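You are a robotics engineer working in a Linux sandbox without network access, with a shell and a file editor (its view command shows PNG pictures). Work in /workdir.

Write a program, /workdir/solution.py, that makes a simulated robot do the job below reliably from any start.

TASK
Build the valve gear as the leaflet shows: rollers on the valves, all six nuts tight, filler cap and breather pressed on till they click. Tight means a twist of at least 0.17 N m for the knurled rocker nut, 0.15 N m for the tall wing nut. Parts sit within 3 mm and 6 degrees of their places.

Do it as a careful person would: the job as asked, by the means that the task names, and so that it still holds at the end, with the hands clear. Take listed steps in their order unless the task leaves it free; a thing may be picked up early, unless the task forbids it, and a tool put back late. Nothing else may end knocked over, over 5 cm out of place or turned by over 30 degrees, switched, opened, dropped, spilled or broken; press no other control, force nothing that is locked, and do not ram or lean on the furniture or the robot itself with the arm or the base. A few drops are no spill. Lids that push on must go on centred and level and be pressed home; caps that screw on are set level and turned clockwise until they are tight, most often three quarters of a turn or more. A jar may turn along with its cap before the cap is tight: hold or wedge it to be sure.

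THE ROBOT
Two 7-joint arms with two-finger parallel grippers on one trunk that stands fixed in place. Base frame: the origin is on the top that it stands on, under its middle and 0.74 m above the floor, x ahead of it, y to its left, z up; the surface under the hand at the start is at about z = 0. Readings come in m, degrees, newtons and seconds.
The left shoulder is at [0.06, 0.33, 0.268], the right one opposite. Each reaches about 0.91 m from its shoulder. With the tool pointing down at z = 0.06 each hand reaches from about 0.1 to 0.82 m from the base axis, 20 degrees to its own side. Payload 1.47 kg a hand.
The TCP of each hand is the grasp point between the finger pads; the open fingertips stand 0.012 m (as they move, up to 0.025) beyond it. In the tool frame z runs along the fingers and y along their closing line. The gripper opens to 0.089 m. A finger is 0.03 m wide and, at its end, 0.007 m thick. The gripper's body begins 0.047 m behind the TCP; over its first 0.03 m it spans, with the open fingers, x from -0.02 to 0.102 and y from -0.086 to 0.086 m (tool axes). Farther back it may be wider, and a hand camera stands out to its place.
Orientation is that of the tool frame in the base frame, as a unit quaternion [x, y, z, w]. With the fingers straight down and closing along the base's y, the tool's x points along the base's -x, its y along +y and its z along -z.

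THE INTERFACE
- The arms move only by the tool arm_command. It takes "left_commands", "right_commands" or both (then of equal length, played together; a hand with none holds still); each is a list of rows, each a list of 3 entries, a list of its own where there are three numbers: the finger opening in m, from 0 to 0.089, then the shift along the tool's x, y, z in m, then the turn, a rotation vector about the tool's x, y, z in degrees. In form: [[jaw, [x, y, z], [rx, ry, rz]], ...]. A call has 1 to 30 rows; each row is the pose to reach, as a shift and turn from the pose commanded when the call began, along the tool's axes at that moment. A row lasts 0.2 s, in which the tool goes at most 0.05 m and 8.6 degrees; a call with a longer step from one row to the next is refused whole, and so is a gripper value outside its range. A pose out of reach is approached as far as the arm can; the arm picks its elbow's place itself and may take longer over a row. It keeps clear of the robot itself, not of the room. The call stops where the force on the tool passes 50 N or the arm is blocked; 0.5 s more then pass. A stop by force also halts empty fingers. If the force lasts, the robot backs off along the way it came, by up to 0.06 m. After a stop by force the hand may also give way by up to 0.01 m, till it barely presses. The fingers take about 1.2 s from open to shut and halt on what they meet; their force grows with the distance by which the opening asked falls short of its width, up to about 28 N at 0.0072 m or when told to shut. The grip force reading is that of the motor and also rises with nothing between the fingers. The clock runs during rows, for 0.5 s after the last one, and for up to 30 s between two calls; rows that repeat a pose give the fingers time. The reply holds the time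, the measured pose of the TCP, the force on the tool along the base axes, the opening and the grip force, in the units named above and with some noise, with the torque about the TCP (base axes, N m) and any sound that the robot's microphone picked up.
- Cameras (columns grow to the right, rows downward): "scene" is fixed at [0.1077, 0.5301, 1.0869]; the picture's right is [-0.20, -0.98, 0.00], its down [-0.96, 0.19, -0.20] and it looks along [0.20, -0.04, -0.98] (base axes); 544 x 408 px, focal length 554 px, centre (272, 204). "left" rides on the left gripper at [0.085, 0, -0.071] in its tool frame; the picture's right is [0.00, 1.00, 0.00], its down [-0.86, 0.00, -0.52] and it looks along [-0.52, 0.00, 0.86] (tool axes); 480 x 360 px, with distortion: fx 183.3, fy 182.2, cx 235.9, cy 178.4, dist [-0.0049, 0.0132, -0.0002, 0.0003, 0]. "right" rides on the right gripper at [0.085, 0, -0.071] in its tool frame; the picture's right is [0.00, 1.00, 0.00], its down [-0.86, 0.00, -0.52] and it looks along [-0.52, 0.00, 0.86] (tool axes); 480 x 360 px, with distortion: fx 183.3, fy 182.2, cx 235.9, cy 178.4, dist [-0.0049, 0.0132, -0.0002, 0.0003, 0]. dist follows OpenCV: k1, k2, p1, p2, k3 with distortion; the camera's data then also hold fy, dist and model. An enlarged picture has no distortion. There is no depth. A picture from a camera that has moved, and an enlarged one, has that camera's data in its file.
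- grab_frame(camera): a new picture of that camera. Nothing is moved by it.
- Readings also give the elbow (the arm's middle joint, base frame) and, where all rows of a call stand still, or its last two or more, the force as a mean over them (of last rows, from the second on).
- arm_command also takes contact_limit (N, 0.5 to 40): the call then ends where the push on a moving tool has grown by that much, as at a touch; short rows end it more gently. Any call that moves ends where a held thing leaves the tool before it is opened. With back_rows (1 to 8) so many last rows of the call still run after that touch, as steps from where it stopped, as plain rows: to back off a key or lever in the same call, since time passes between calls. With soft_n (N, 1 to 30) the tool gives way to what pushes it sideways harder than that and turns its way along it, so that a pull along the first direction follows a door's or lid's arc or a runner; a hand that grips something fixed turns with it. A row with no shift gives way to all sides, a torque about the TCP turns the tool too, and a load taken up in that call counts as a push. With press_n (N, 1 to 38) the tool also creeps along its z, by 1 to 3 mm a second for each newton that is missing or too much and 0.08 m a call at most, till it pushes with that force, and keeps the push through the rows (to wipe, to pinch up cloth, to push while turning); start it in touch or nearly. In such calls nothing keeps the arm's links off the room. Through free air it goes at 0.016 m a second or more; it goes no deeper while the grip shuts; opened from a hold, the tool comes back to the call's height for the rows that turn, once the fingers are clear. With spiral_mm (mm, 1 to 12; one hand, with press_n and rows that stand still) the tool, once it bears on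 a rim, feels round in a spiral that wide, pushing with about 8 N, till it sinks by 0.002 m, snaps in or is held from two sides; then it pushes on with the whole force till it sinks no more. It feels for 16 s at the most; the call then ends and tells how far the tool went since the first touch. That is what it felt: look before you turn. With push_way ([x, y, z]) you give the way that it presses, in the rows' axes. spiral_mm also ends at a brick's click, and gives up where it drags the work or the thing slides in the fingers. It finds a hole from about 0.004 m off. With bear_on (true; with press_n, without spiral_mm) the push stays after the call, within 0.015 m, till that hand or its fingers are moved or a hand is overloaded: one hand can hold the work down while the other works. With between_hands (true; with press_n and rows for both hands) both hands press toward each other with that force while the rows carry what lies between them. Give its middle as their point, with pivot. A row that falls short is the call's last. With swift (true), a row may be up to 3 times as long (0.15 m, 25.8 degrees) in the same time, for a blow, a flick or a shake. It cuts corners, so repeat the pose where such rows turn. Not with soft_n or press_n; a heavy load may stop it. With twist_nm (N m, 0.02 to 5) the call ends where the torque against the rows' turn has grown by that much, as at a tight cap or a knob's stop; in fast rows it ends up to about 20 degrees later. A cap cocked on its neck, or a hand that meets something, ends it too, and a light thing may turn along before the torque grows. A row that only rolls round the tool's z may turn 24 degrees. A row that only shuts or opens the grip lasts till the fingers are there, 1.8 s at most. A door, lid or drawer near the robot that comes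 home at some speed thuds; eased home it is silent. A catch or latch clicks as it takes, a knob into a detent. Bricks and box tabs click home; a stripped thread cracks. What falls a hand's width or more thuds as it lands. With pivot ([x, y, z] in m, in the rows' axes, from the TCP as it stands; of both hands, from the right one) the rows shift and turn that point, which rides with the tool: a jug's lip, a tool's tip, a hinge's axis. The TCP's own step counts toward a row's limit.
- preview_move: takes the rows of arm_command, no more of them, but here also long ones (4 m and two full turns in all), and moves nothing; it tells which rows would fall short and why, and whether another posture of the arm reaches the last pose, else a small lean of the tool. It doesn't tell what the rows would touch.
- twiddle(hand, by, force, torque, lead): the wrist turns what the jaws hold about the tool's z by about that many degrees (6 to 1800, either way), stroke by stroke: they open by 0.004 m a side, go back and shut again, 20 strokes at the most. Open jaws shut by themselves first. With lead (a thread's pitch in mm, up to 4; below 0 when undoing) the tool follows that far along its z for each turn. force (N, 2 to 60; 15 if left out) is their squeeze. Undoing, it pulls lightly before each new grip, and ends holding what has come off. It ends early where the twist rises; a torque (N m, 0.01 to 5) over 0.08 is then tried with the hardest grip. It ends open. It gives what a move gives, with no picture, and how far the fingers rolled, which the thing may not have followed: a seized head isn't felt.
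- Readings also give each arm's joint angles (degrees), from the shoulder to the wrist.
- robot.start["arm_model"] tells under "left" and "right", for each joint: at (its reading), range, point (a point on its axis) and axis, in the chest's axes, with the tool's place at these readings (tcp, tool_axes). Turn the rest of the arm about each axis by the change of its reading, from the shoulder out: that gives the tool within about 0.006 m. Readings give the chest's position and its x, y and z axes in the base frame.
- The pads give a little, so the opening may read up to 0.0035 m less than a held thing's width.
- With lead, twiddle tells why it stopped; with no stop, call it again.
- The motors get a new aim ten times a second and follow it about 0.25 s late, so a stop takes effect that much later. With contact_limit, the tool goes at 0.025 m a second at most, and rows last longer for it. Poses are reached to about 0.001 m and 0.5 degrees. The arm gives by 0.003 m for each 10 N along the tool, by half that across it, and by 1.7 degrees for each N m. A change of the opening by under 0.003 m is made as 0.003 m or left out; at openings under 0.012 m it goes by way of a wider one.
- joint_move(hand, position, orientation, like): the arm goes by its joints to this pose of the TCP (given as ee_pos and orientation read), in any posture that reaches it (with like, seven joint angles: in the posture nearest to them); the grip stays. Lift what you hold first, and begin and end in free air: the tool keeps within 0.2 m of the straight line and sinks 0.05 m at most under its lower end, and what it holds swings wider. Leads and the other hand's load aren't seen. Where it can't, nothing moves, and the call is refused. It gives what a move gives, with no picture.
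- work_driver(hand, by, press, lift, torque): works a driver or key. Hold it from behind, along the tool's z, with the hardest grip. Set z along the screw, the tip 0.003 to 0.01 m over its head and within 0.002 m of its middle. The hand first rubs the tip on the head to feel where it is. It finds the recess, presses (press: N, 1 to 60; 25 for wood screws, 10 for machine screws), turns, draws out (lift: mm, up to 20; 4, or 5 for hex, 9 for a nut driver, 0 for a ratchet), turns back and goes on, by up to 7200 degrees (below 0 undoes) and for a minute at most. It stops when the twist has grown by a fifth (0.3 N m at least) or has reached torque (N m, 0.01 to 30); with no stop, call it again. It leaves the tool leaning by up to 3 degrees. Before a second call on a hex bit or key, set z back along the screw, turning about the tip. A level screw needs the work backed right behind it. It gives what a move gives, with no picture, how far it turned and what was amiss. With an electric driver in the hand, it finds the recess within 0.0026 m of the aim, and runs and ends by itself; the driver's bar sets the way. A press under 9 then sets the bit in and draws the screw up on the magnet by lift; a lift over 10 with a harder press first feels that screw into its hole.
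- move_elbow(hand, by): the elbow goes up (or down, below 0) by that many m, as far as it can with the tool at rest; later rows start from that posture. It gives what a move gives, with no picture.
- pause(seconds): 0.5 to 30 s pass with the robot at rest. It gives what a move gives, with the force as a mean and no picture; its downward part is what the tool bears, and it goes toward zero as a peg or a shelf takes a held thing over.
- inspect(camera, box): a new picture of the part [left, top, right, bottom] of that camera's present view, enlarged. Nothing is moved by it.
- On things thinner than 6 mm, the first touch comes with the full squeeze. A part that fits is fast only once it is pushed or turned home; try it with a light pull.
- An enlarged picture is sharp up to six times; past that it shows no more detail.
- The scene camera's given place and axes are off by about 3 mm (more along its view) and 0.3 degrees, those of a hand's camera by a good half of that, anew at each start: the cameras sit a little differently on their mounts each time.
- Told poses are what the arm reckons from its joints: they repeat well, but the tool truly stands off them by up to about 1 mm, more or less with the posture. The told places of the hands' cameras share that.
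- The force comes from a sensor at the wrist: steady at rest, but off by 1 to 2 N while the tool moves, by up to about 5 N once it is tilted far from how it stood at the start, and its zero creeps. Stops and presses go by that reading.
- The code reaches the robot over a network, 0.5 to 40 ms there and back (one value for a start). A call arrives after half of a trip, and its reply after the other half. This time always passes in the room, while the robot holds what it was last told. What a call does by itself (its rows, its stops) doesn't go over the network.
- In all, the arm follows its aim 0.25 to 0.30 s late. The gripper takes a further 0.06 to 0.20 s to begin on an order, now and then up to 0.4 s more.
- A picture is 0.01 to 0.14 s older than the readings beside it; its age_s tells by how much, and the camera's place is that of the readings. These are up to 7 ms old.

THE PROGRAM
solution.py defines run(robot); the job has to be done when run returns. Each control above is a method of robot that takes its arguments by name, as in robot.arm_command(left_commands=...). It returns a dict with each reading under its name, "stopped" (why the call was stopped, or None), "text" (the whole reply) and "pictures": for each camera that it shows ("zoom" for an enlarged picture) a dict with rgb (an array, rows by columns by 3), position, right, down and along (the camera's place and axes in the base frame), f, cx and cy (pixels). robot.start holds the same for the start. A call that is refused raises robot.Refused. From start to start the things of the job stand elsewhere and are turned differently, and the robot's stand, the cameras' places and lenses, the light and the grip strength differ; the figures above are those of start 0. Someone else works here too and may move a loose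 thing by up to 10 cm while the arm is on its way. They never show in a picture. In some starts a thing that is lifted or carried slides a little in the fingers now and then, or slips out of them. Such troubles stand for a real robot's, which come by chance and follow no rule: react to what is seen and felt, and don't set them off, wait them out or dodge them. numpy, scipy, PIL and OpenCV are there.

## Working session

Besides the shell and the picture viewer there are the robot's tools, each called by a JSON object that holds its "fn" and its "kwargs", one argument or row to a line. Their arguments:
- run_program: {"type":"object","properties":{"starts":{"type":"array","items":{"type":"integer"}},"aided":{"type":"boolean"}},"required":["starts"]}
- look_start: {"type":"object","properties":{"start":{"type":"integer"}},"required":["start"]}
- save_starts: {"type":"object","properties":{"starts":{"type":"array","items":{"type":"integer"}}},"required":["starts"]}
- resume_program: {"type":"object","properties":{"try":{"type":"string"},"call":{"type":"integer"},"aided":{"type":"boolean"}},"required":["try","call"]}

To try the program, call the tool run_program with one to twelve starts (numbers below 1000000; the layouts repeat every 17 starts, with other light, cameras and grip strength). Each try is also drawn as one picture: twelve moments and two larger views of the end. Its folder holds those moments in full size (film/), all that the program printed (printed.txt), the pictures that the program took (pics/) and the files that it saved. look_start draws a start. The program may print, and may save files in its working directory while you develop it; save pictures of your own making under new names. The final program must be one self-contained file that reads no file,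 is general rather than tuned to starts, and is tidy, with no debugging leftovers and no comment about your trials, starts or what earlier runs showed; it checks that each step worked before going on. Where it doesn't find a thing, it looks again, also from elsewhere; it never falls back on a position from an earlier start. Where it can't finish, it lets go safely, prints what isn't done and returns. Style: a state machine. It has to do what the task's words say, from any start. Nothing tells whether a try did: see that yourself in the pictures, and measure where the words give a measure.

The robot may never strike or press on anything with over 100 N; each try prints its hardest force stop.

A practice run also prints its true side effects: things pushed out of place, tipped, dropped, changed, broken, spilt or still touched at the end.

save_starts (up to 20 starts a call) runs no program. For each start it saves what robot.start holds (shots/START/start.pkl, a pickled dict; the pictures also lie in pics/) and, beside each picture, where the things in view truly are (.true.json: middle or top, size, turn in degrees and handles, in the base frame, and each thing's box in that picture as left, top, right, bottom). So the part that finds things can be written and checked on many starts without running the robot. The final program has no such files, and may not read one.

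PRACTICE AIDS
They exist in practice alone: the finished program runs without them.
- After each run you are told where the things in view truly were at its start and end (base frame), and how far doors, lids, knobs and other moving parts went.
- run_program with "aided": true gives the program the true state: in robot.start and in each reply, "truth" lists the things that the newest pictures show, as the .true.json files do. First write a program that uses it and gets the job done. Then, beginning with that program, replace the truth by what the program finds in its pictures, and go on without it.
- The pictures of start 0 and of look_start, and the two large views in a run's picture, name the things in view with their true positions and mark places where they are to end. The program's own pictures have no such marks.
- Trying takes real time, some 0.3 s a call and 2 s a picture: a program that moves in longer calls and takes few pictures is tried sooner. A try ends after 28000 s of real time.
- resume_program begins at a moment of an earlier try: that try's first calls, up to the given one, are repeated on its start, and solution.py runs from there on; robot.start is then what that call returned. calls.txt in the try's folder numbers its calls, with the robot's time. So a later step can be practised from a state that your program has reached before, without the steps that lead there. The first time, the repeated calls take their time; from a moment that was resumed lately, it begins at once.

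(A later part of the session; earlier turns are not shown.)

```bash
cd /workdir; python3 dev/build.py final; python3 dev/lint.py; wc solution.py; grep -n "DBG\|say(\|open(\|pickle\|_time\|trial\|start [0-9]" solution.py | head; cat dev/src/10_math.py dev/src/20_shapes.py
```

```text
unused globals []
unused methods ['get_ready', 'search', 'identify', 'choose', 'measure', 'plan', 'drag', 'pick', 'fit', 'fasten', 'leave', 'slip_out', 'twiddle', 'strokes', 'press', 'check', 'recover', 'finish']
unused local nip_up {'twist'}
long lines []
  2602  17500 137126 solution.py
1946:def pulls_into_open(bench, part, relief):
1979:    for (rank, pull), ahead in itertools.product(enumerate(pulls_into_open(bench, part, relief)[:4]), (0.35, 0.7, 0, -0.6)):
"""Builds the valve gear shown on the leaflet.

The hand camera finds every part by fitting its known shape to the edges in the pictures.
A state machine takes the parts in the leaflet's order through: find, pick, fit, fasten, check.
Lengths are in metres and angles in degrees, except in the tables of shapes (millimetres).
"""
import os; os.environ['OPENBLAS_NUM_THREADS'] = '1'  #DBG
import itertools
from collections import Counter
from contextlib import suppress
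from dataclasses import dataclass, field, replace
from enum import Enum, auto
from functools import cached_property, lru_cache

import cv2
import numpy as np
from scipy.spatial.transform import Rotation

cv2.setNumThreads(1)
MM = 0.001
X, Y, Z = np.eye(3)


# ---------------------------------------------------------------- poses (4 x 4 matrices)

def pose(place=(0, 0, 0), axes=None):
    T = np.eye(4)
    T[:3, 3] = place
    if axes is not None:
        T[:3, :3] = axes
    return T


def spin(vector):
    """The rotation matrix of a rotation vector in degrees."""
    return Rotation.from_rotvec(vector, degrees=True).as_matrix()


def spin_of(axes):
    return Rotation.from_matrix(axes[:3, :3]).as_rotvec(degrees=True)


def turn(axis, degrees):
    return pose(axes=spin(axis * degrees))


def shift(x=0.0, y=0.0, z=0.0):
    return pose((x, y, z))


def inverse(T):
    return pose(-T[:3, :3].T @ T[:3, 3], T[:3, :3].T)


def carry(T, points):
    return np.asarray(points) @ T[:3, :3].T + T[:3, 3]


def carry_all(poses, points):
    return points @ poses[:, :3, :3].transpose(0, 2, 1) + poses[:, None, :3, 3]


def columns(points):
    """Points as columns of x, y, z and 1."""
    return np.insert(points, 3, 1, axis=1).T.astype(np.float32)


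def nudge(T, step, about):
    """T after a shift step[:3] and a turn step[3:] (radians) about a point."""
    R = Rotation.from_rotvec(step[3:]).as_matrix()
    return pose(about + step[:3] - R @ about, R) @ T


def unit(v):
    return v / np.maximum(np.linalg.norm(v, axis=-1, keepdims=True), 1e-12)


def span(a, b=0.0):
    return float(np.linalg.norm(np.subtract(a, b)))


def wrap(degrees):
    return (degrees + 180) % 360 - 180


def yaw_of(T):
    return float(np.degrees(np.arctan2(T[1, 0], T[0, 0])))


def angle(a, b):
    return float(np.degrees(np.arccos(np.clip(unit(a) @ unit(b), -1, 1))))


def tilt_of(T):
    return angle(T[:3, 2], Z)


def is_fallen(T):
    return 45 < tilt_of(T) < 135


def tool_down(yaw, pitch=0.0):
    """The tool pointing down with its camera towards yaw; a positive pitch lifts the camera's side."""
    return turn(Z, yaw) @ turn(Y, -pitch) @ turn(X, 180)


# ---------------------------------------------------------------- solids and shapes

@dataclass
class Solid:
    """A rounded rectangle drawn out along its own z; a cylinder when the rounding is full."""
    T: np.ndarray
    half: np.ndarray
    radius: float
    colour: str


def block(xs, ys, zs, colour, radius=0.0):
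    ends = np.array([xs, ys, zs], float) * MM
    return Solid(pose(ends.mean(1)), np.abs(ends[:, 1] - ends[:, 0]) / 2, radius * MM, colour)


def slab(x, y, length, width, zs, colour, radius=0.0):
    return block((x - length / 2, x + length / 2), (y - width / 2, y + width / 2), zs, colour, radius)


def drum(x, y, diameter, zs, colour):
    return slab(x, y, diameter, diameter, zs, colour, diameter / 2)


def moved(T, solid):
    return Solid(T @ solid.T, solid.half, solid.radius, solid.colour)


class Solids:
    """Many solids as arrays, for distances and lines of sight."""

    def __init__(self, frames, half, radius, opaque):
        self.frames, self.half, self.radius, self.opaque = frames, half, radius, opaque

    @staticmethod
    def of(solids):
        return Solids(np.array([s.T for s in solids]).reshape(-1, 4, 4),
                      np.array([s.half for s in solids]).reshape(-1, 3),
                      np.array([s.radius for s in solids]), np.array([s.colour != "clear" for s in solids], bool))

    def __add__(self, other):
        return Solids(*(np.concatenate([getattr(self, k), getattr(other, k)])
                        for k in ("frames", "half", "radius", "opaque")))

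    def __getitem__(self, which):
        return Solids(self.frames[which], self.half[which], self.radius[which], self.opaque[which])

    def __len__(self):
        return len(self.radius)

    def at(self, T):
        return Solids(T @ self.frames, self.half, self.radius, self.opaque)

    def local(self, points):
        return (points[None] - self.frames[:, None, :3, 3]) @ self.frames[:, :3, :3]

    def distances(self, points):
        """Signed distance from each solid (rows) to each point (columns)."""
        q = np.abs(self.local(points)) - self.half[:, None]
        r = self.radius[:, None]
        u, v, w = q[..., 0] + r, q[..., 1] + r, q[..., 2]
        flat = np.hypot(np.maximum(u, 0), np.maximum(v, 0)) + np.minimum(np.maximum(u, v), 0) - r
        return np.hypot(np.maximum(flat, 0), np.maximum(w, 0)) + np.minimum(np.maximum(flat, w), 0)

    def distance(self, points):
        if not len(self):
            return np.full(len(points), np.inf)
        return self.distances(points).min(0)

    def hulls(self, grown=0.0):
        """For each solid, 24 points whose convex hull it fills."""
        ring = np.array([spin(Z * a) @ X for a in range(15, 360, 30)]) / np.cos(np.radians(15))
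        half, radius = self.half[:, None], self.radius[:, None, None]
        rim, end = np.sign(ring) * (half - radius) + (radius + grown) * ring, (half + grown) * Z
        return carry_all(self.frames, np.concatenate([rim + end, rim - end], 1))

    def hide(self, points, eye, own=None):
        """Which points are hidden from the eye; own[i] is a solid that does not count for point i."""
        if not len(self) or not len(points):
            return np.zeros(len(points), bool)
        middle = self.frames[:, :3, 3] - eye
        rays = unit(points - eye)
        along = middle @ rays.T
        close = (middle ** 2).sum(1)[:, None] - along ** 2 < (self.half ** 2).sum(1)[:, None]
        s, p = np.nonzero(close & self.opaque[:, None])
        if own is not None:
            s, p = s[own[p] != s], p[own[p] != s]
        axes = self.frames[s, :3, :3]
        start = np.einsum("ni,nij->nj", points[p] - self.frames[s, :3, 3], axes)
        way = np.einsum("ni,nij->nj", eye - points[p], axes) + 1e-12
        is_round = self.radius[s] > 0.99 * self.half[s, :2].max(1)
        half = self.half[s] - 0.2 * MM - np.outer(np.where(is_round, 0, 0.2 * self.radius[s]), (1, 1, 0))
        a, b = (-half - start) / way, (half - start) / way
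        enter, leave = np.maximum(np.minimum(a, b).max(1), 0), np.minimum(np.maximum(a, b).min(1), 1)
        t = np.clip(-(start * way)[:, :2].sum(1) / (way[:, :2] ** 2).sum(1), enter, leave)
        off_axis = np.linalg.norm((start + t[:, None] * way)[:, :2], axis=1)
        hit = (enter < leave) & (~is_round | (off_axis < half[:, 0]))
        return np.bincount(p[hit], minlength=len(points)) > 0


def outline(solid, step):
    """Points round a solid's cross-section, about a step apart, and the outward normals there."""
    a, b = solid.half[:2] - solid.radius
    points, normals = [], []
    for k, (sx, sy) in enumerate(((1, 1), (-1, 1), (-1, -1), (1, -1))):
        n = int(np.ceil(np.pi / 2 * solid.radius / step))
        for t in (k + (np.arange(n) + 0.5) / max(n, 1)) * np.pi / 2:
            normals.append(np.array([np.cos(t), np.sin(t), 0]))
            points.append(np.array([sx * a, sy * b, 0]) + solid.radius * normals[-1])
        normal = np.round(spin(Z * 90 * (k + 1)) @ X)
        length = 2 * (b if k % 2 else a)
        n = int(round(length / step))
        for t in (np.arange(n) + 0.5) / max(n, 1):
            normals.append(normal)
            points.append(np.array([sx * a, sy * b, 0]) + solid.radius * normal + t * length * np.cross(Z, normal))
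    return np.array(points), np.array(normals)


def spread(half, step):
    n = max(1, int(round(2 * half / step)))
    return ((np.arange(n) + 0.5) / n * 2 - 1) * half


class Shape:
    """Solids and the rims of their holes, sampled into edge points and skin points.

    holes: (x, y, z, diameter, +1 or -1 for the way that the face looks), in millimetres.
    has_shaft: whether the first solid is a polished shaft.
    """

    def __init__(self, solids, holes=(), step=1.5, has_shaft=False):
        self.list, self.solids, self.step, self.has_shaft = solids, Solids.of(solids), step * MM, has_shaft
        self.holes = np.array(holes, float).reshape(-1, 5) * (MM, MM, MM, MM, 1)

    @cached_property
    def edges(self):
        """Rows of: point, tangent, the normals of the two faces that meet there, is-smooth, solid's index."""
        rows = []

        def add(T, point, tangent, one, other, smooth, index):
            parts = np.broadcast_arrays(point, tangent, one, other)
            rows.append(np.column_stack([carry(T, parts[0])] + [v @ T[:3, :3].T for v in parts[1:]]
                                        + [np.tile((smooth, index), (len(parts[0]), 1))]))

        for i, s in enumerate(self.list):
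            if s.colour == "clear":
                continue
            points, normals = outline(s, self.step)
            for side in (-1, 1):
                add(s.T, points + side * s.half[2] * Z, np.cross(Z, normals), normals, side * Z, 0, i)
            heights = np.outer(spread(s.half[2], self.step), Z)
            facet = 10 if s.radius else 90
            for t in np.arange(facet / 2, 360, facet):
                normal, one, other = (spin(Z * (t + d)) @ X for d in (0, -facet / 2, facet / 2))
                foot = np.sign(normal) * (s.half - s.radius) + s.radius * normal
                add(s.T, foot * (1, 1, 0) + heights, Z, one, other, s.radius > 0, i)
        for x, y, z, diameter, side in self.holes:
            points, normals = outline(drum(0, 0, diameter / MM, (0, 0), ""), 0.4 * self.step)
            add(shift(x, y, z), points, np.cross(Z, normals), side * Z, side * Z, 0, -1)
        rows = np.vstack(rows)
        point, one, other = rows[:, :3], rows[:, 6:9], rows[:, 9:12]
        buried = self.solids.distance(point) < -0.1 * MM
        flush = np.zeros(len(rows), bool)
        for a, b in ((one, other), (other, one)):
            flush |= ((self.solids.distance(point + 0.2 * MM * (a - b)) < 0) & (rows[:, 13] >= 0)
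                      & (self.solids.distance(point + 0.2 * MM * (a + b)) > 0) & (rows[:, 12] == 0)
                      & (self.solids.distance(point + 0.2 * MM * (b - a)) > 0))
        return rows[~buried & ~flush]

    @cached_property
    def skin(self):
        """Points on the outer surface, their normals, colours and solids' indices."""
        points, normals, owners = [], [], []
        step = 1.4 * self.step
        for i, s in enumerate(self.list):
            rim, out = outline(s, step)
            grid = np.array([(x, y, 0) for x in spread(s.half[0], step) for y in spread(s.half[1], step)])
            grid = grid[self.solids[[i]].distance(carry(s.T, grid)) < 0]
            faces = [(rim + z * Z, out) for z in spread(s.half[2], step)]
            faces += [(grid + side * s.half[2] * Z, np.tile(side * Z, (len(grid), 1))) for side in (-1, 1)]
            for p, n in faces:
                points.append(carry(s.T, p))
                normals.append(n @ s.T[:3, :3].T)
                owners.append(np.full(len(p), i))
        points, normals, owners = np.vstack(points), np.vstack(normals), np.concatenate(owners)
        keep = self.solids.distance(points + 0.2 * MM * normals) > 0
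        for x, y, z, diameter, _ in self.holes:
            keep &= (np.hypot(points[:, 0] - x, points[:, 1] - y) > diameter / 2) | (abs(points[:, 2] - z) > 0.1 * MM)
        colours = np.array([s.colour for s in self.list])[owners]
        return points[keep], normals[keep], colours[keep], owners[keep]

    @cached_property
    def cloud(self):
        """Points all over the surface, corners included, for collision checks."""
        return np.vstack([self.skin[0], self.edges[self.edges[:, 12] == 0, :3]])

    @cached_property
    def centre(self):
        return (self.cloud.min(0) + self.cloud.max(0)) / 2

    @cached_property
    def reach(self):
        return float(np.linalg.norm(self.cloud - self.centre, axis=1).max())

    def height(self, turned):
        """How high its centre is above its lowest point when it is turned so."""
        return -((self.cloud - self.centre) @ turned[2, :3]).min()

    def edges_seen(self, T, eye, others=None):
        """Points and tangents of the edges that an eye sees when the shape is at T."""
        e, own_eye = self.edges, carry(inverse(T), eye)
        sight = own_eye - e[:, :3]
        one, other = (e[:, 6:9] * sight).sum(1) > 0, (e[:, 9:12] * sight).sum(1) > 0
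        e = e[np.where(e[:, 12] > 0, one != other, one | other)]
        e = e[~self.solids.hide(e[:, :3], own_eye, e[:, 13])]
        points, tangents = carry(T, e[:, :3]), e[:, 3:6] @ T[:3, :3].T
        seen = ~others.hide(points, eye) if others is not None else slice(None)
        return points[seen], tangents[seen]

    def skin_seen(self, T, eye, others=None):
        """Points, colours and weights (the share of their area that faces the eye) of the skin in view."""
        points, normals, colours, owners = self.skin
        own_eye = carry(inverse(T), eye)
        facing = (normals * unit(own_eye - points)).sum(1)
        seen = np.nonzero((facing > 0.15) & (colours != "clear"))[0]
        seen = seen[~self.solids.hide(points[seen], own_eye, owners[seen])]
        if others is not None:
            seen = seen[~others.hide(carry(T, points[seen]), eye)]
        return carry(T, points[seen]), colours[seen], facing[seen]
```

```bash
cd /workdir; cat dev/src/30_tables.py dev/src/45_bench.py | grep -v "#DBG"
```

```text
# ---------------------------------------------------------------- the things of the job (millimetres)
# A part's frame has its origin in the middle of its underside and z up as it is fitted.
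# The station's frame is the head's: on the bench under its middle, the pushrods towards +x.

VALVES = (-60, -20, 20, 60)
END_STUDS = (-96, 96)
NUT_PITCH, NUT_THREAD, WING_PITCH = 1.25 * MM, 8 * MM, 1.0 * MM

ROD = Shape([drum(0, 0, 8, (4, 66), "steel"), drum(0, 0, 6.7, (1.1, 68.9), "steel"), drum(0, 0, 3.9, (0, 70), "steel")],
            has_shaft=True)
GUIDE = Shape([slab(0, 0, 16, 58, (0, 10), "cream", 4.2)],
              [(0, y, z, 9, side) for y in (-20, 20) for z, side in ((0, -1), (10, 1))])
ROCKER = Shape([block((-21, 30.5), (-7.5, 7.5), (6.2, 16), "gold", 2.5),
                *(block((-9.5, 9.5), (s * 7.5, s * 10.2), (0, 16), "gold") for s in (-1, 1)),
                *(block((-29.5, -21), (s * 4.5, s * 7.5), (6.8, 15.3), "gold") for s in (-1, 1)),
                moved(shift(-25 * MM, 0, 11 * MM) @ turn(X, 90), drum(0, 0, 10, (-4.3, 4.3), "steel")),
                drum(25, 0, 8.2, (16, 19), "black")],
               [(0, 0, 16, 8.6, 1), (0, 0, 6.2, 8.6, -1)])
NUT = Shape([drum(0, 0, 22, (4, 14.8), "black"), drum(0, 0, 13.5, (0, 4), "black")],
            [(0, 0, 14.8, 9.3, 1), (0, 0, 0, 9, -1)], 1.2)
GASKET = Shape([*(block((s * 38.8, s * 47), (-76, 76), (0, 4), "cork") for s in (-1, 1)),
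                *(block((-47, 47), (s * 76, s * 106), (0, 4), "cork") for s in (-1, 1))],
               [(0, y, z, 7, side) for y in END_STUDS for z, side in ((0, -1), (4, 1))], 2.5)
COVER = Shape([*(block((-47, 47), (s * 76.3, s * 106), (0, 4.4), "red") for s in (-1, 1)),
               *(block((s * 39.5, s * 47), (-76.3, 76.3), (0, 4.4), "red") for s in (-1, 1)),
               slab(0, 0, 84, 158, (5, 62), "clear"),
               *(block((s * 38, s * 43), (-79.8, 79.8), (59, 61.3), "red") for s in (-1, 1)),
               *(block((-38, 38), (s * 74.5, s * 79.8), (59, 61.3), "red") for s in (-1, 1)),
               drum(0, 0, 27.6, (63, 84.3), "red"),
               drum(0, -52, 19.7, (62, 64), "red"), drum(0, -52, 11.6, (64, 74.2), "red")],
              [(0, y, 4.4, 7, 1) for y in END_STUDS] + [(0, 0, 84.3, 20, 1)], 2.5)
WING_NUT = Shape([drum(0, 0, 9.8, (22.5, 65), "steel"), drum(0, 0, 14, (0, 22.5), "steel"),
                  slab(0, 0, 37.5, 7.7, (65, 77), "steel", 2.5)], has_shaft=True)
CAP = Shape([drum(0, 0, 37.4, (1.5, 14.7), "yellow"), drum(0, 0, 34, (0, 1.5), "yellow")], [(0, 0, 0, 28, -1)])
BREATHER = Shape([drum(0, 0, 18.2, (0, 12), "black"), drum(0, 0, 27, (12, 28.4), "blue"),
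                  drum(0, 0, 28.4, (28.4, 30.4), "steel"), drum(0, 0, 23.8, (32, 32.5), "steel")])

HEAD = Shape([slab(0, 0, 125, 233, (0, 5.5), "dark", 6), slab(0, 0, 96, 214, (5.5, 42.5), "dark", 8),
              slab(0, 0, 96, 214, (42.5, 50), "cream", 8),
              *(slab(0, y, 14.7, 14.7, (50, 83.8), "steel") for y in VALVES),
              *(drum(0, y, 8, (83.8, 106), "steel") for y in VALVES),
              *(drum(-25, y, 19.3, (50, 77), "blue") for y in VALVES),
              *(drum(-25, y, 21, (77, 79), "black") for y in VALVES),
              *(drum(-25, y, 6.5, (79, 83.2), "steel") for y in VALVES),
              *(drum(0, y, 5.6, (50, 74.3), "steel") for y in END_STUDS)],
             [(25, y, 50, 8.4, 1) for y in VALVES], 2.5)
HOLDER = Shape([slab(0, -222, 124, 156, (0, 22), "dark", 4)], step=3)
TRAY = Shape([slab(5.5, 221.7, 139, 155.5, (0, 4), "dark", 4),
              *(slab(37.2, 222 + y, 53.7, 14.2, (4, 13.7), "cream") for y in VALVES),
              *(drum(37.2, 222 + y, 6.2, (13.7, 21), "steel") for y in VALVES),
              *(drum(-34, 222 + y, 6.2, (4, 11), "steel") for y in VALVES)], step=2.5)
RACK = Shape([slab(160.2, 185, 107.5, 223.5, (0, 4), "dark", 4),
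              *(slab(160.2, 186 + y, 104.5, 10.5, (4, 11.5), "cream") for y in (-86, 86)),
              *(drum(160.2, 186 + y, 5.2, (4, 18), "steel") for y in END_STUDS)], step=2.5)
STATION = Shape(HEAD.list + HOLDER.list + TRAY.list, step=4)
LEAFLET = Shape([moved(turn(Y, 25), block((0, 6), (-219, 219), heights, "cream"))
                 for heights in ((0, 30), (30, 60), (60, 110), (110, 190), (190, 310))], step=10)
NEIGHBOURS = Shape([block((-70, 230), (-1100, -350), (0, 60), "dark"),
                    *(moved(shift(0.235, -0.72) @ turn(Y, 25), block((0, 6), (-380, 380), heights, "cream"))
                      for heights in ((0, 110), (110, 310)))], step=15)
BENCH_TOP = ((-0.34, -0.322), (0.36, 0.353))  # the corners (m) of this station's share of the bench
WALL = shift(0.41)


@dataclass(eq=False)
class Grip:
    """Where the pads can pinch a part (mm): the middle of the closing line, the width there, the turns that take y
    to that line, and how far the fingertips may reach past it. A grip that costs 1 only serves to move the part."""
    middle: tuple
    width: float
    ways: list
    depth: float
    cost: float = 0.0


@dataclass(eq=False)
class Kind:
    """A kind of part and how it is fitted."""
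    name: str
    shape: Shape
    tint: str
    seats: list  # where such parts are fitted, in the station's frame
    entry: float  # how high above its seat it meets the rim of its hole or the tip of its stud
    grips: list
    rests: list  # the ways it can lie
    leans: tuple  # by how many degrees it may lean on something
    twins: tuple = ()  # turns that leave it as it was
    is_round: bool = False
    homes: list = field(default_factory=list)  # where such parts stand ready, if they have a stand
    slant: float = 0.0  # how far the tool may lean from the part's axis while fitting it
    fall: float = 0.0  # how far above its seat the fingers have to let go
    rolls: tuple = (0,)  # by how many degrees it may tip between the pads
    leeway: int = 0  # the gap (mm) that the open fingers keep from other things at the seat
    plain: float = 0.5  # the share of its edges that show when it is there
    plain_fallen: float = 0.5  # the same when it lies on its side
    fastening: str = ""
    torque: float = 0.0

    @property
    def is_small(self):
        return self.shape.reach < 0.05

    @property
    def spins(self):
        """Whether it may be fitted turned any way about its own axis."""
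        return self.is_round or self.torque > 0


def places(x, ys, z):
    return [shift(x * MM, y * MM, z * MM) for y in ys]


UPRIGHT, ON_SIDE, OTHER_SIDE, OVERTURNED = (turn(X, a) for a in (0, 90, -90, 180))
HALF_TURN = turn(Z, 180)
ANY_WAY, EITHER_WAY = [UPRIGHT, ON_SIDE, OVERTURNED], (HALF_TURN, OVERTURNED, HALF_TURN @ OVERTURNED)
ALL_ROUND = [turn(Z, a) for a in range(0, 360, 15)]
ACROSS_X, ACROSS_Y, ACROSS_Z = ALL_ROUND[6::12], ALL_ROUND[::12], [ON_SIDE, OTHER_SIDE]

RODS = Kind("pushrod", ROD, "steel", places(25, VALVES, 14), 0.036,
            [Grip((0, 0, z), 8, ALL_ROUND, 8) for z in (62, 8)] + [Grip((0, 0, 35), 70, ACROSS_Z, 3.5, 1)],
            [ON_SIDE], (10, 20), (OVERTURNED,), True,
            homes=places(36, (-281, -241, -201, -161), 4), slant=57, plain=0.35, plain_fallen=0.42)
GUIDES = Kind("pushrod guide", GUIDE, "cream", places(25, (-40, 40), 50), 0.034,
              [Grip((0, 0, 5), 58, ACROSS_Y, 3), Grip((0, 0, 5), 16, ACROSS_X, 3, 0.5),
               Grip((0, 0, 5), 10, ACROSS_Z, 6, 1)], [UPRIGHT, turn(Y, 90)], (18,), EITHER_WAY, slant=23)
ROCKERS = Kind("rocker", ROCKER, "gold", places(0, VALVES, 77.8), 0.0232,
               [Grip((0, 0, 10), 20.4, ACROSS_Y, 6), Grip((0.5, 0, 11), 60, ACROSS_X, 7, 1),
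                Grip((0, 0, 11), 15, ACROSS_Y, 7, 1), Grip((0, 0, 8), 16, ACROSS_Z, 7, 1)],
               ANY_WAY + [OTHER_SIDE], (18,), slant=34)
NUTS = Kind("knurled nut", NUT, "black", places(0, VALVES, 94), 0.013,
            [Grip((0, 0, 9.5), 22, ALL_ROUND, 3.5), Grip((0, 0, 7.4), 14.8, ACROSS_Z, 7, 1)],
            ANY_WAY, (20, 40), is_round=True, fastening="twiddle", torque=0.17)
GASKETS = Kind("gasket", GASKET, "cork", places(0, [0], 50), 0.025,
               [Grip((x, 0, 2), 8.2, ACROSS_X, 3) for x in (-42.9, 42.9)], [UPRIGHT], (8, 20), EITHER_WAY,
               fall=0.016, rolls=(0, -6, 6, -13, 13, -21, 21), leeway=-2, plain=0.47)
COVERS = Kind("cover", COVER, "red", places(0, [0], 54), 0.021,
              [Grip((0, 0, 76), 27.6, ALL_ROUND, 8)], [UPRIGHT], (8,), slant=12, plain=0.4)
WING_NUTS = Kind("wing nut", WING_NUT, "steel", places(0, END_STUDS, 58.4), 0.0166,
                 [Grip((0, 0, 73), 7.7, ACROSS_Y, 7), Grip((0, 0, 40), 9.8, ALL_ROUND, 7, 1),
                  Grip((0, 0, 14), 14, ALL_ROUND, 7, 1), Grip((0, 0, 38.5), 77, ACROSS_Z, 5, 1)],
                 [UPRIGHT, ON_SIDE], (10, 20), (HALF_TURN,), homes=places(-36, (-276, -166), 22),
                 plain=0.35, plain_fallen=0.48, fastening="strokes", torque=0.15)
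BREATHERS = Kind("breather", BREATHER, "cream", places(0, [-52], 118.4), 0.011,
                 [Grip((0, 0, 23), 27, ALL_ROUND, 8), Grip((0, 0, 16.25), 32.5, ACROSS_Z, 7, 1)],
                 ANY_WAY, (15, 30), is_round=True, fastening="press")
CAPS = Kind("filler cap", CAP, "yellow", places(0, [0], 130.4), 0.009,
            [Grip((0, 0, 8.5), 37.4, ALL_ROUND, 5), Grip((0, 0, 7.75), 15.5, ACROSS_Z, 9, 1)],
            ANY_WAY, (15,), is_round=True, fastening="press")
LEAFLET_ORDER = (RODS, GUIDES, ROCKERS, NUTS, GASKETS, COVERS, WING_NUTS, BREATHERS, CAPS)


# ---------------------------------------------------------------- the gripper (tool frame)

CAMERA = pose((0.085, 0, -0.071), spin(Y * -31.2) @ spin(Z * 90))
WIDEST = 0.089


def fingertip(opening):
    """How far the fingertips stand beyond the TCP."""
    return np.sqrt(0.055 ** 2 - (opening / 2 - 0.009) ** 2) - 0.03


def strut(a, b, width, thickness):
    """A link of the gripper between two points (y, z)."""
    (ya, za), (yb, zb) = a, b
    lean = np.degrees(np.arctan2(ya - yb, zb - za))
    return moved(shift(0, ya * MM, za * MM) @ turn(X, lean),
                 slab(0, 0, width, thickness, (-4, span(a, b) + 4), "black"))


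@lru_cache(maxsize=None)
def gripper(opening_mm, shut_to_mm=None):
    """The gripper's solids; with shut_to_mm, all that its fingers sweep while they shut that far."""
    half, inner = opening_mm / 2, (opening_mm if shut_to_mm is None else shut_to_mm) / 2
    tip = fingertip(2 * inner * MM) / MM
    solids = [block((-24, 35), (-54, 54), (-150, -46), "steel"), block((-58, -24), (-35, 35), (-150, -78), "black"),
              drum(0, 0, 90, (-290, -150), "steel"), block((66, 103), (-20, 20), (-112, -54), "clear"),
              block((35, 70), (-20, 20), (-150, -95), "clear")]
    for s in (-1, 1):
        solids += [block((-15, 15), (s * inner, s * (half + 7)), (tip - 38, tip), "black"),
                   block((-8, 8), (s * (half + 7), s * (half + 13.5)), (tip - 45, tip - 10), "black"),
                   strut((s * (half + 8), tip - 44), (s * (half + 44), tip - 68), 22, 16),
                   strut((s * (half + 8), tip - 44), (s * 20, -68), 26, 12)]
    return Solids.of(solids)


@lru_cache(maxsize=None)
def gripper_points(opening_mm, shut_to_mm):
    """Points (as columns) all over the gripper as it shuts, closest together on the fingers."""
    solids, points = gripper(opening_mm, shut_to_mm), []
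    for frame, half in zip(solids.frames, solids.half):
        behind = max(0.0, -frame[2, 3] - 0.01)
        half = half + min(0.1 * behind, 2 * MM)
        ranges = [np.linspace(-h, h, 2 + int(2 * h / (4 * MM + 0.05 * behind))) for h in half]
        grid = np.stack(np.meshgrid(*ranges), -1).reshape(-1, 3)
        points.append(carry(frame, grid[(np.abs(grid) == half).any(1)]))
    points = np.vstack(points)
    return columns(points[solids.distance(points) < 8 * MM])


# ---------------------------------------------------------------- what is known to be on the bench

@dataclass(eq=False)
class Part:
    kind: Kind
    T: np.ndarray
    clarity: float = 1.5  # how plainly it last showed
    measured: bool = False
    is_fast: bool = False  # screwed tight or clicked on
    fitted: bool = False
    setbacks: int = 0
    moves: int = 0  # how often it was laid down on the way to its seat

    @property
    def shape(self):
        return self.kind.shape

    @property
    def centre(self):
        return carry(self.T, self.shape.centre)

    @property
    def is_sure(self):
        return self.clarity > 1

    @property
    def stands(self):
        """Whether it is a long part that stands on end, as in its hole or on its peg."""
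        return bool(self.kind.homes) and tilt_of(self.T) < 25


class Bench:
    """The station's pose, the parts found so far and the robot's own fixed pieces."""

    def __init__(self, feet):
        self.feet, self.station, self.parts = feet, None, []
        self.leaflet = None  # its pose in the station's frame
        self.mirages = []  # places at which a close look showed nothing
        self.failed_tools = []  # tool poses at which taking a part or laying it down has failed
        base = [drum(0, 0, 126, (0, 12), "steel"), drum(0, 0, 96, (12, 300), "steel"),
                block((-108, -40), (-30, 30), (0, 45), "steel")]
        mast = [drum(0, 0, 90, (0, 55), "steel"), block((-60, 78), (-27, 27), (55, 105), "black"),
                drum(0, 0, 45, (105, 600), "black")]
        self.robot = Shape(mast + [moved(pose(foot), solid) for foot in feet for solid in base], step=6)

    def bodies(self, *but):
        """The shapes and poses of all things but some parts or fixed shapes."""
        fixed = [(self.robot, pose())]
        if self.station is not None:
            fixed += [(shape, self.station) for shape in (HEAD, HOLDER, TRAY, RACK, NEIGHBOURS) if shape not in but]
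            fixed += [(LEAFLET, self.station @ self.leaflet)]
        return fixed + [(part.shape, part.T) for part in self.parts if part not in but]

    def solids(self, *but):
        return sum((shape.solids.at(T) for shape, T in self.bodies(*but)), Solids.of([]))

    def loose(self, kind=None):
        return [part for part in self.parts if not part.fitted and kind in (None, part.kind)]

    def neighbours(self, part, within):
        """The loose parts that come so near to a part, the nearest first."""
        solids = part.shape.solids.at(part.T)
        gaps = {other: solids.distance(carry(other.T, other.shape.cloud[::5])).min() for other in self.loose()}
        return sorted((other for other in gaps if other is not part and gaps[other] < within), key=gaps.get)

    def unsure(self):
        return [part for part in self.parts if not part.is_sure]

    def surplus(self, kind):
        return sum(part.kind is kind and part.is_sure for part in self.parts) - len(kind.seats)

    def missing(self):
        return [kind for kind in LEAFLET_ORDER if self.surplus(kind) < 0]

    def is_known(self, guess):
        return any(span(guess.centre, part.centre) < 0.01 for part in self.parts if part.is_sure)

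    def note(self, part):
        """Takes a part into the list, in place of less plain guesses at the same thing; tells whether it did."""
        rivals = [other for other in self.loose() if span(other.centre[:2], part.centre[:2]) < (
            0.012 if other.is_sure and part.is_sure else 0.025)]
        if (part.clarity < 0.6 or any(other.is_sure or other.clarity > part.clarity for other in rivals)
                or part.clarity < 1.4 and any(span(place[:2], part.centre[:2]) < 0.02 for place in self.mirages)):
            return False
        self.parts = [other for other in self.parts if other not in rivals] + [part]
        return True

    def forget(self, part):
        self.parts.remove(part)
        self.mirages.append(part.centre)

    def within(self, points, margin=0.0):
        """Which points lie over this station's share of the bench, grown by a margin."""
        xy = carry(inverse(self.station), points)[..., :2]
        return ((xy + margin > BENCH_TOP[0]) & (xy - margin < BENCH_TOP[1])).all(-1)

    def covers(self, points):
        """Which points lie where a part can be: over the bench, but not behind the leaflet or in the robot."""
        behind, along, _ = carry(inverse(self.station @ self.leaflet), points).T
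        return (self.within(points, 0.015) & ((behind < -0.002) | (np.abs(along) > 0.222))
                & (self.robot.solids.distance(points) > 0.004))

    def floor(self, point):
        """The height of the bench, or of the plate on it, under a point."""
        plates = Solids.of([HEAD.list[0], HEAD.list[2], HOLDER.list[0], *TRAY.list[:5], *RACK.list[:3]]).at(self.station)
        under = (np.abs(plates.local(point[None]))[:, 0, :2] < plates.half[:, :2]).all(1)
        return max((plates.frames[:, 2, 3] + plates.half[:, 2])[under], default=0.0)

    def levelled(self, shape, T):
        """The pose nearest to T in which the shape lies squarely on the floor under it."""
        up = max(np.vstack([T[:3, :3].T, -T[:3, :3].T]), key=lambda axis: axis[2])
        T = centred(shape, swung(up, Z) @ pose(axes=T[:3, :3]), carry(T, shape.centre))
        return shift(z=self.floor(carry(T, shape.centre)) - carry(T, shape.cloud)[:, 2].min()) @ T

    def resting(self, shape, turned, picture, pixel):
        """The pose of a shape, turned so, whose centre a pixel shows if it lies on the floor."""
        height = shape.height(turned)
        floor = self.floor(picture.on_level(pixel, height + 0.01))
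        return centred(shape, turned, picture.on_level(pixel, height + floor * (floor < 0.03)))

    def can_lie(self, part):
        """Whether a part in this pose would be on a stand or on the bench, and neither hang in the air nor be sunk."""
        stands = self.station @ np.array(part.kind.homes + part.kind.seats)
        if part.stands and (np.abs(part.T - stands)[:, :3, 3] < (0.005, 0.005, 0.03)).all(1).any():
            return True
        cloud, fixed = carry(part.T, part.shape.cloud), (STATION.solids + RACK.solids).at(self.station)
        depth = -min(fixed.distance(cloud).min(), cloud[:, 2].min())
        if part.kind.homes and fixed.distance(part.centre[None])[0] < MM:
            return False
        fall = -Relief(self.solids(part)).rise(part.T[None], columns(part.shape.cloud), 2)[0]
        return depth < 6 * MM and fall < 5 * MM and self.covers(part.centre[None])[0]

    def obstacles(self, *but):
        return Obstacles([carry(T, shape.cloud) for shape, T in self.bodies(*but)])


class Obstacles:
    """Points on the surfaces of things, to measure gaps against."""

    def __init__(self, clouds):
        self.clouds = [(cloud, cloud.min(0), cloud.max(0)) for cloud in clouds]

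    def gap(self, solids, most=0.02):
        """The gap between the solids and the nearest thing, the bench top included, up to most."""
        extent = (np.abs(solids.frames[:, :3, :3]) * solids.half[:, None]).sum(2)
        low, high = solids.frames[:, :3, 3] - extent, solids.frames[:, :3, 3] + extent
        gap = min(most, low[:, 2].min())
        for cloud, cloud_low, cloud_high in self.clouds:
            close = ((low - most < cloud_high) & (high + most > cloud_low)).all(1)
            if close.any():
                inside = ((cloud > low[close].min(0) - most) & (cloud < high[close].max(0) + most)).all(1)
                if inside.any():
                    gap = min(gap, solids[close].distances(cloud[inside]).min())
        return gap


class Relief:
    """The bench as seen from above: the height of the highest thing on each square millimetre."""
    CORNER = np.array([-0.4, -0.7, 0])

    def __init__(self, solids):
        self.heights, self.grown = np.zeros((1800, 1300), np.float32), {}
        for hull in sorted(solids.hulls(), key=lambda hull: hull[:, 2].max()):
            pixels = np.round((hull - self.CORNER)[:, :2] / MM).astype(np.int32)
            cv2.fillConvexPoly(self.heights, cv2.convexHull(pixels), float(hull[:, 2].max()))

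    def usual_height(self, points):
        return float(np.median(sample(self.heights, (points - self.CORNER)[None, :, :2] / MM)))

    def rise(self, tools, points, leeway):
        """How far each tool pose has to rise for its points to be above all things, grown by leeway (mm)."""
        if leeway not in self.grown:
            disc = cv2.getStructuringElement(cv2.MORPH_ELLIPSE, (2 * abs(leeway) + 1,) * 2)
            self.grown[leeway] = (cv2.dilate if leeway > 0 else cv2.erode)(self.heights, disc)
        rows, rises = (pose(-self.CORNER) @ tools).astype(np.float32), [np.zeros(0)]
        for i in range(0, len(rows), 200):
            x, y, z = (rows[i:i + 200, k] @ points for k in range(3))
            rises.append((cv2.remap(self.grown[leeway], x / MM, y / MM, cv2.INTER_NEAREST) - z).max(1))
        return np.concatenate(rises)
```

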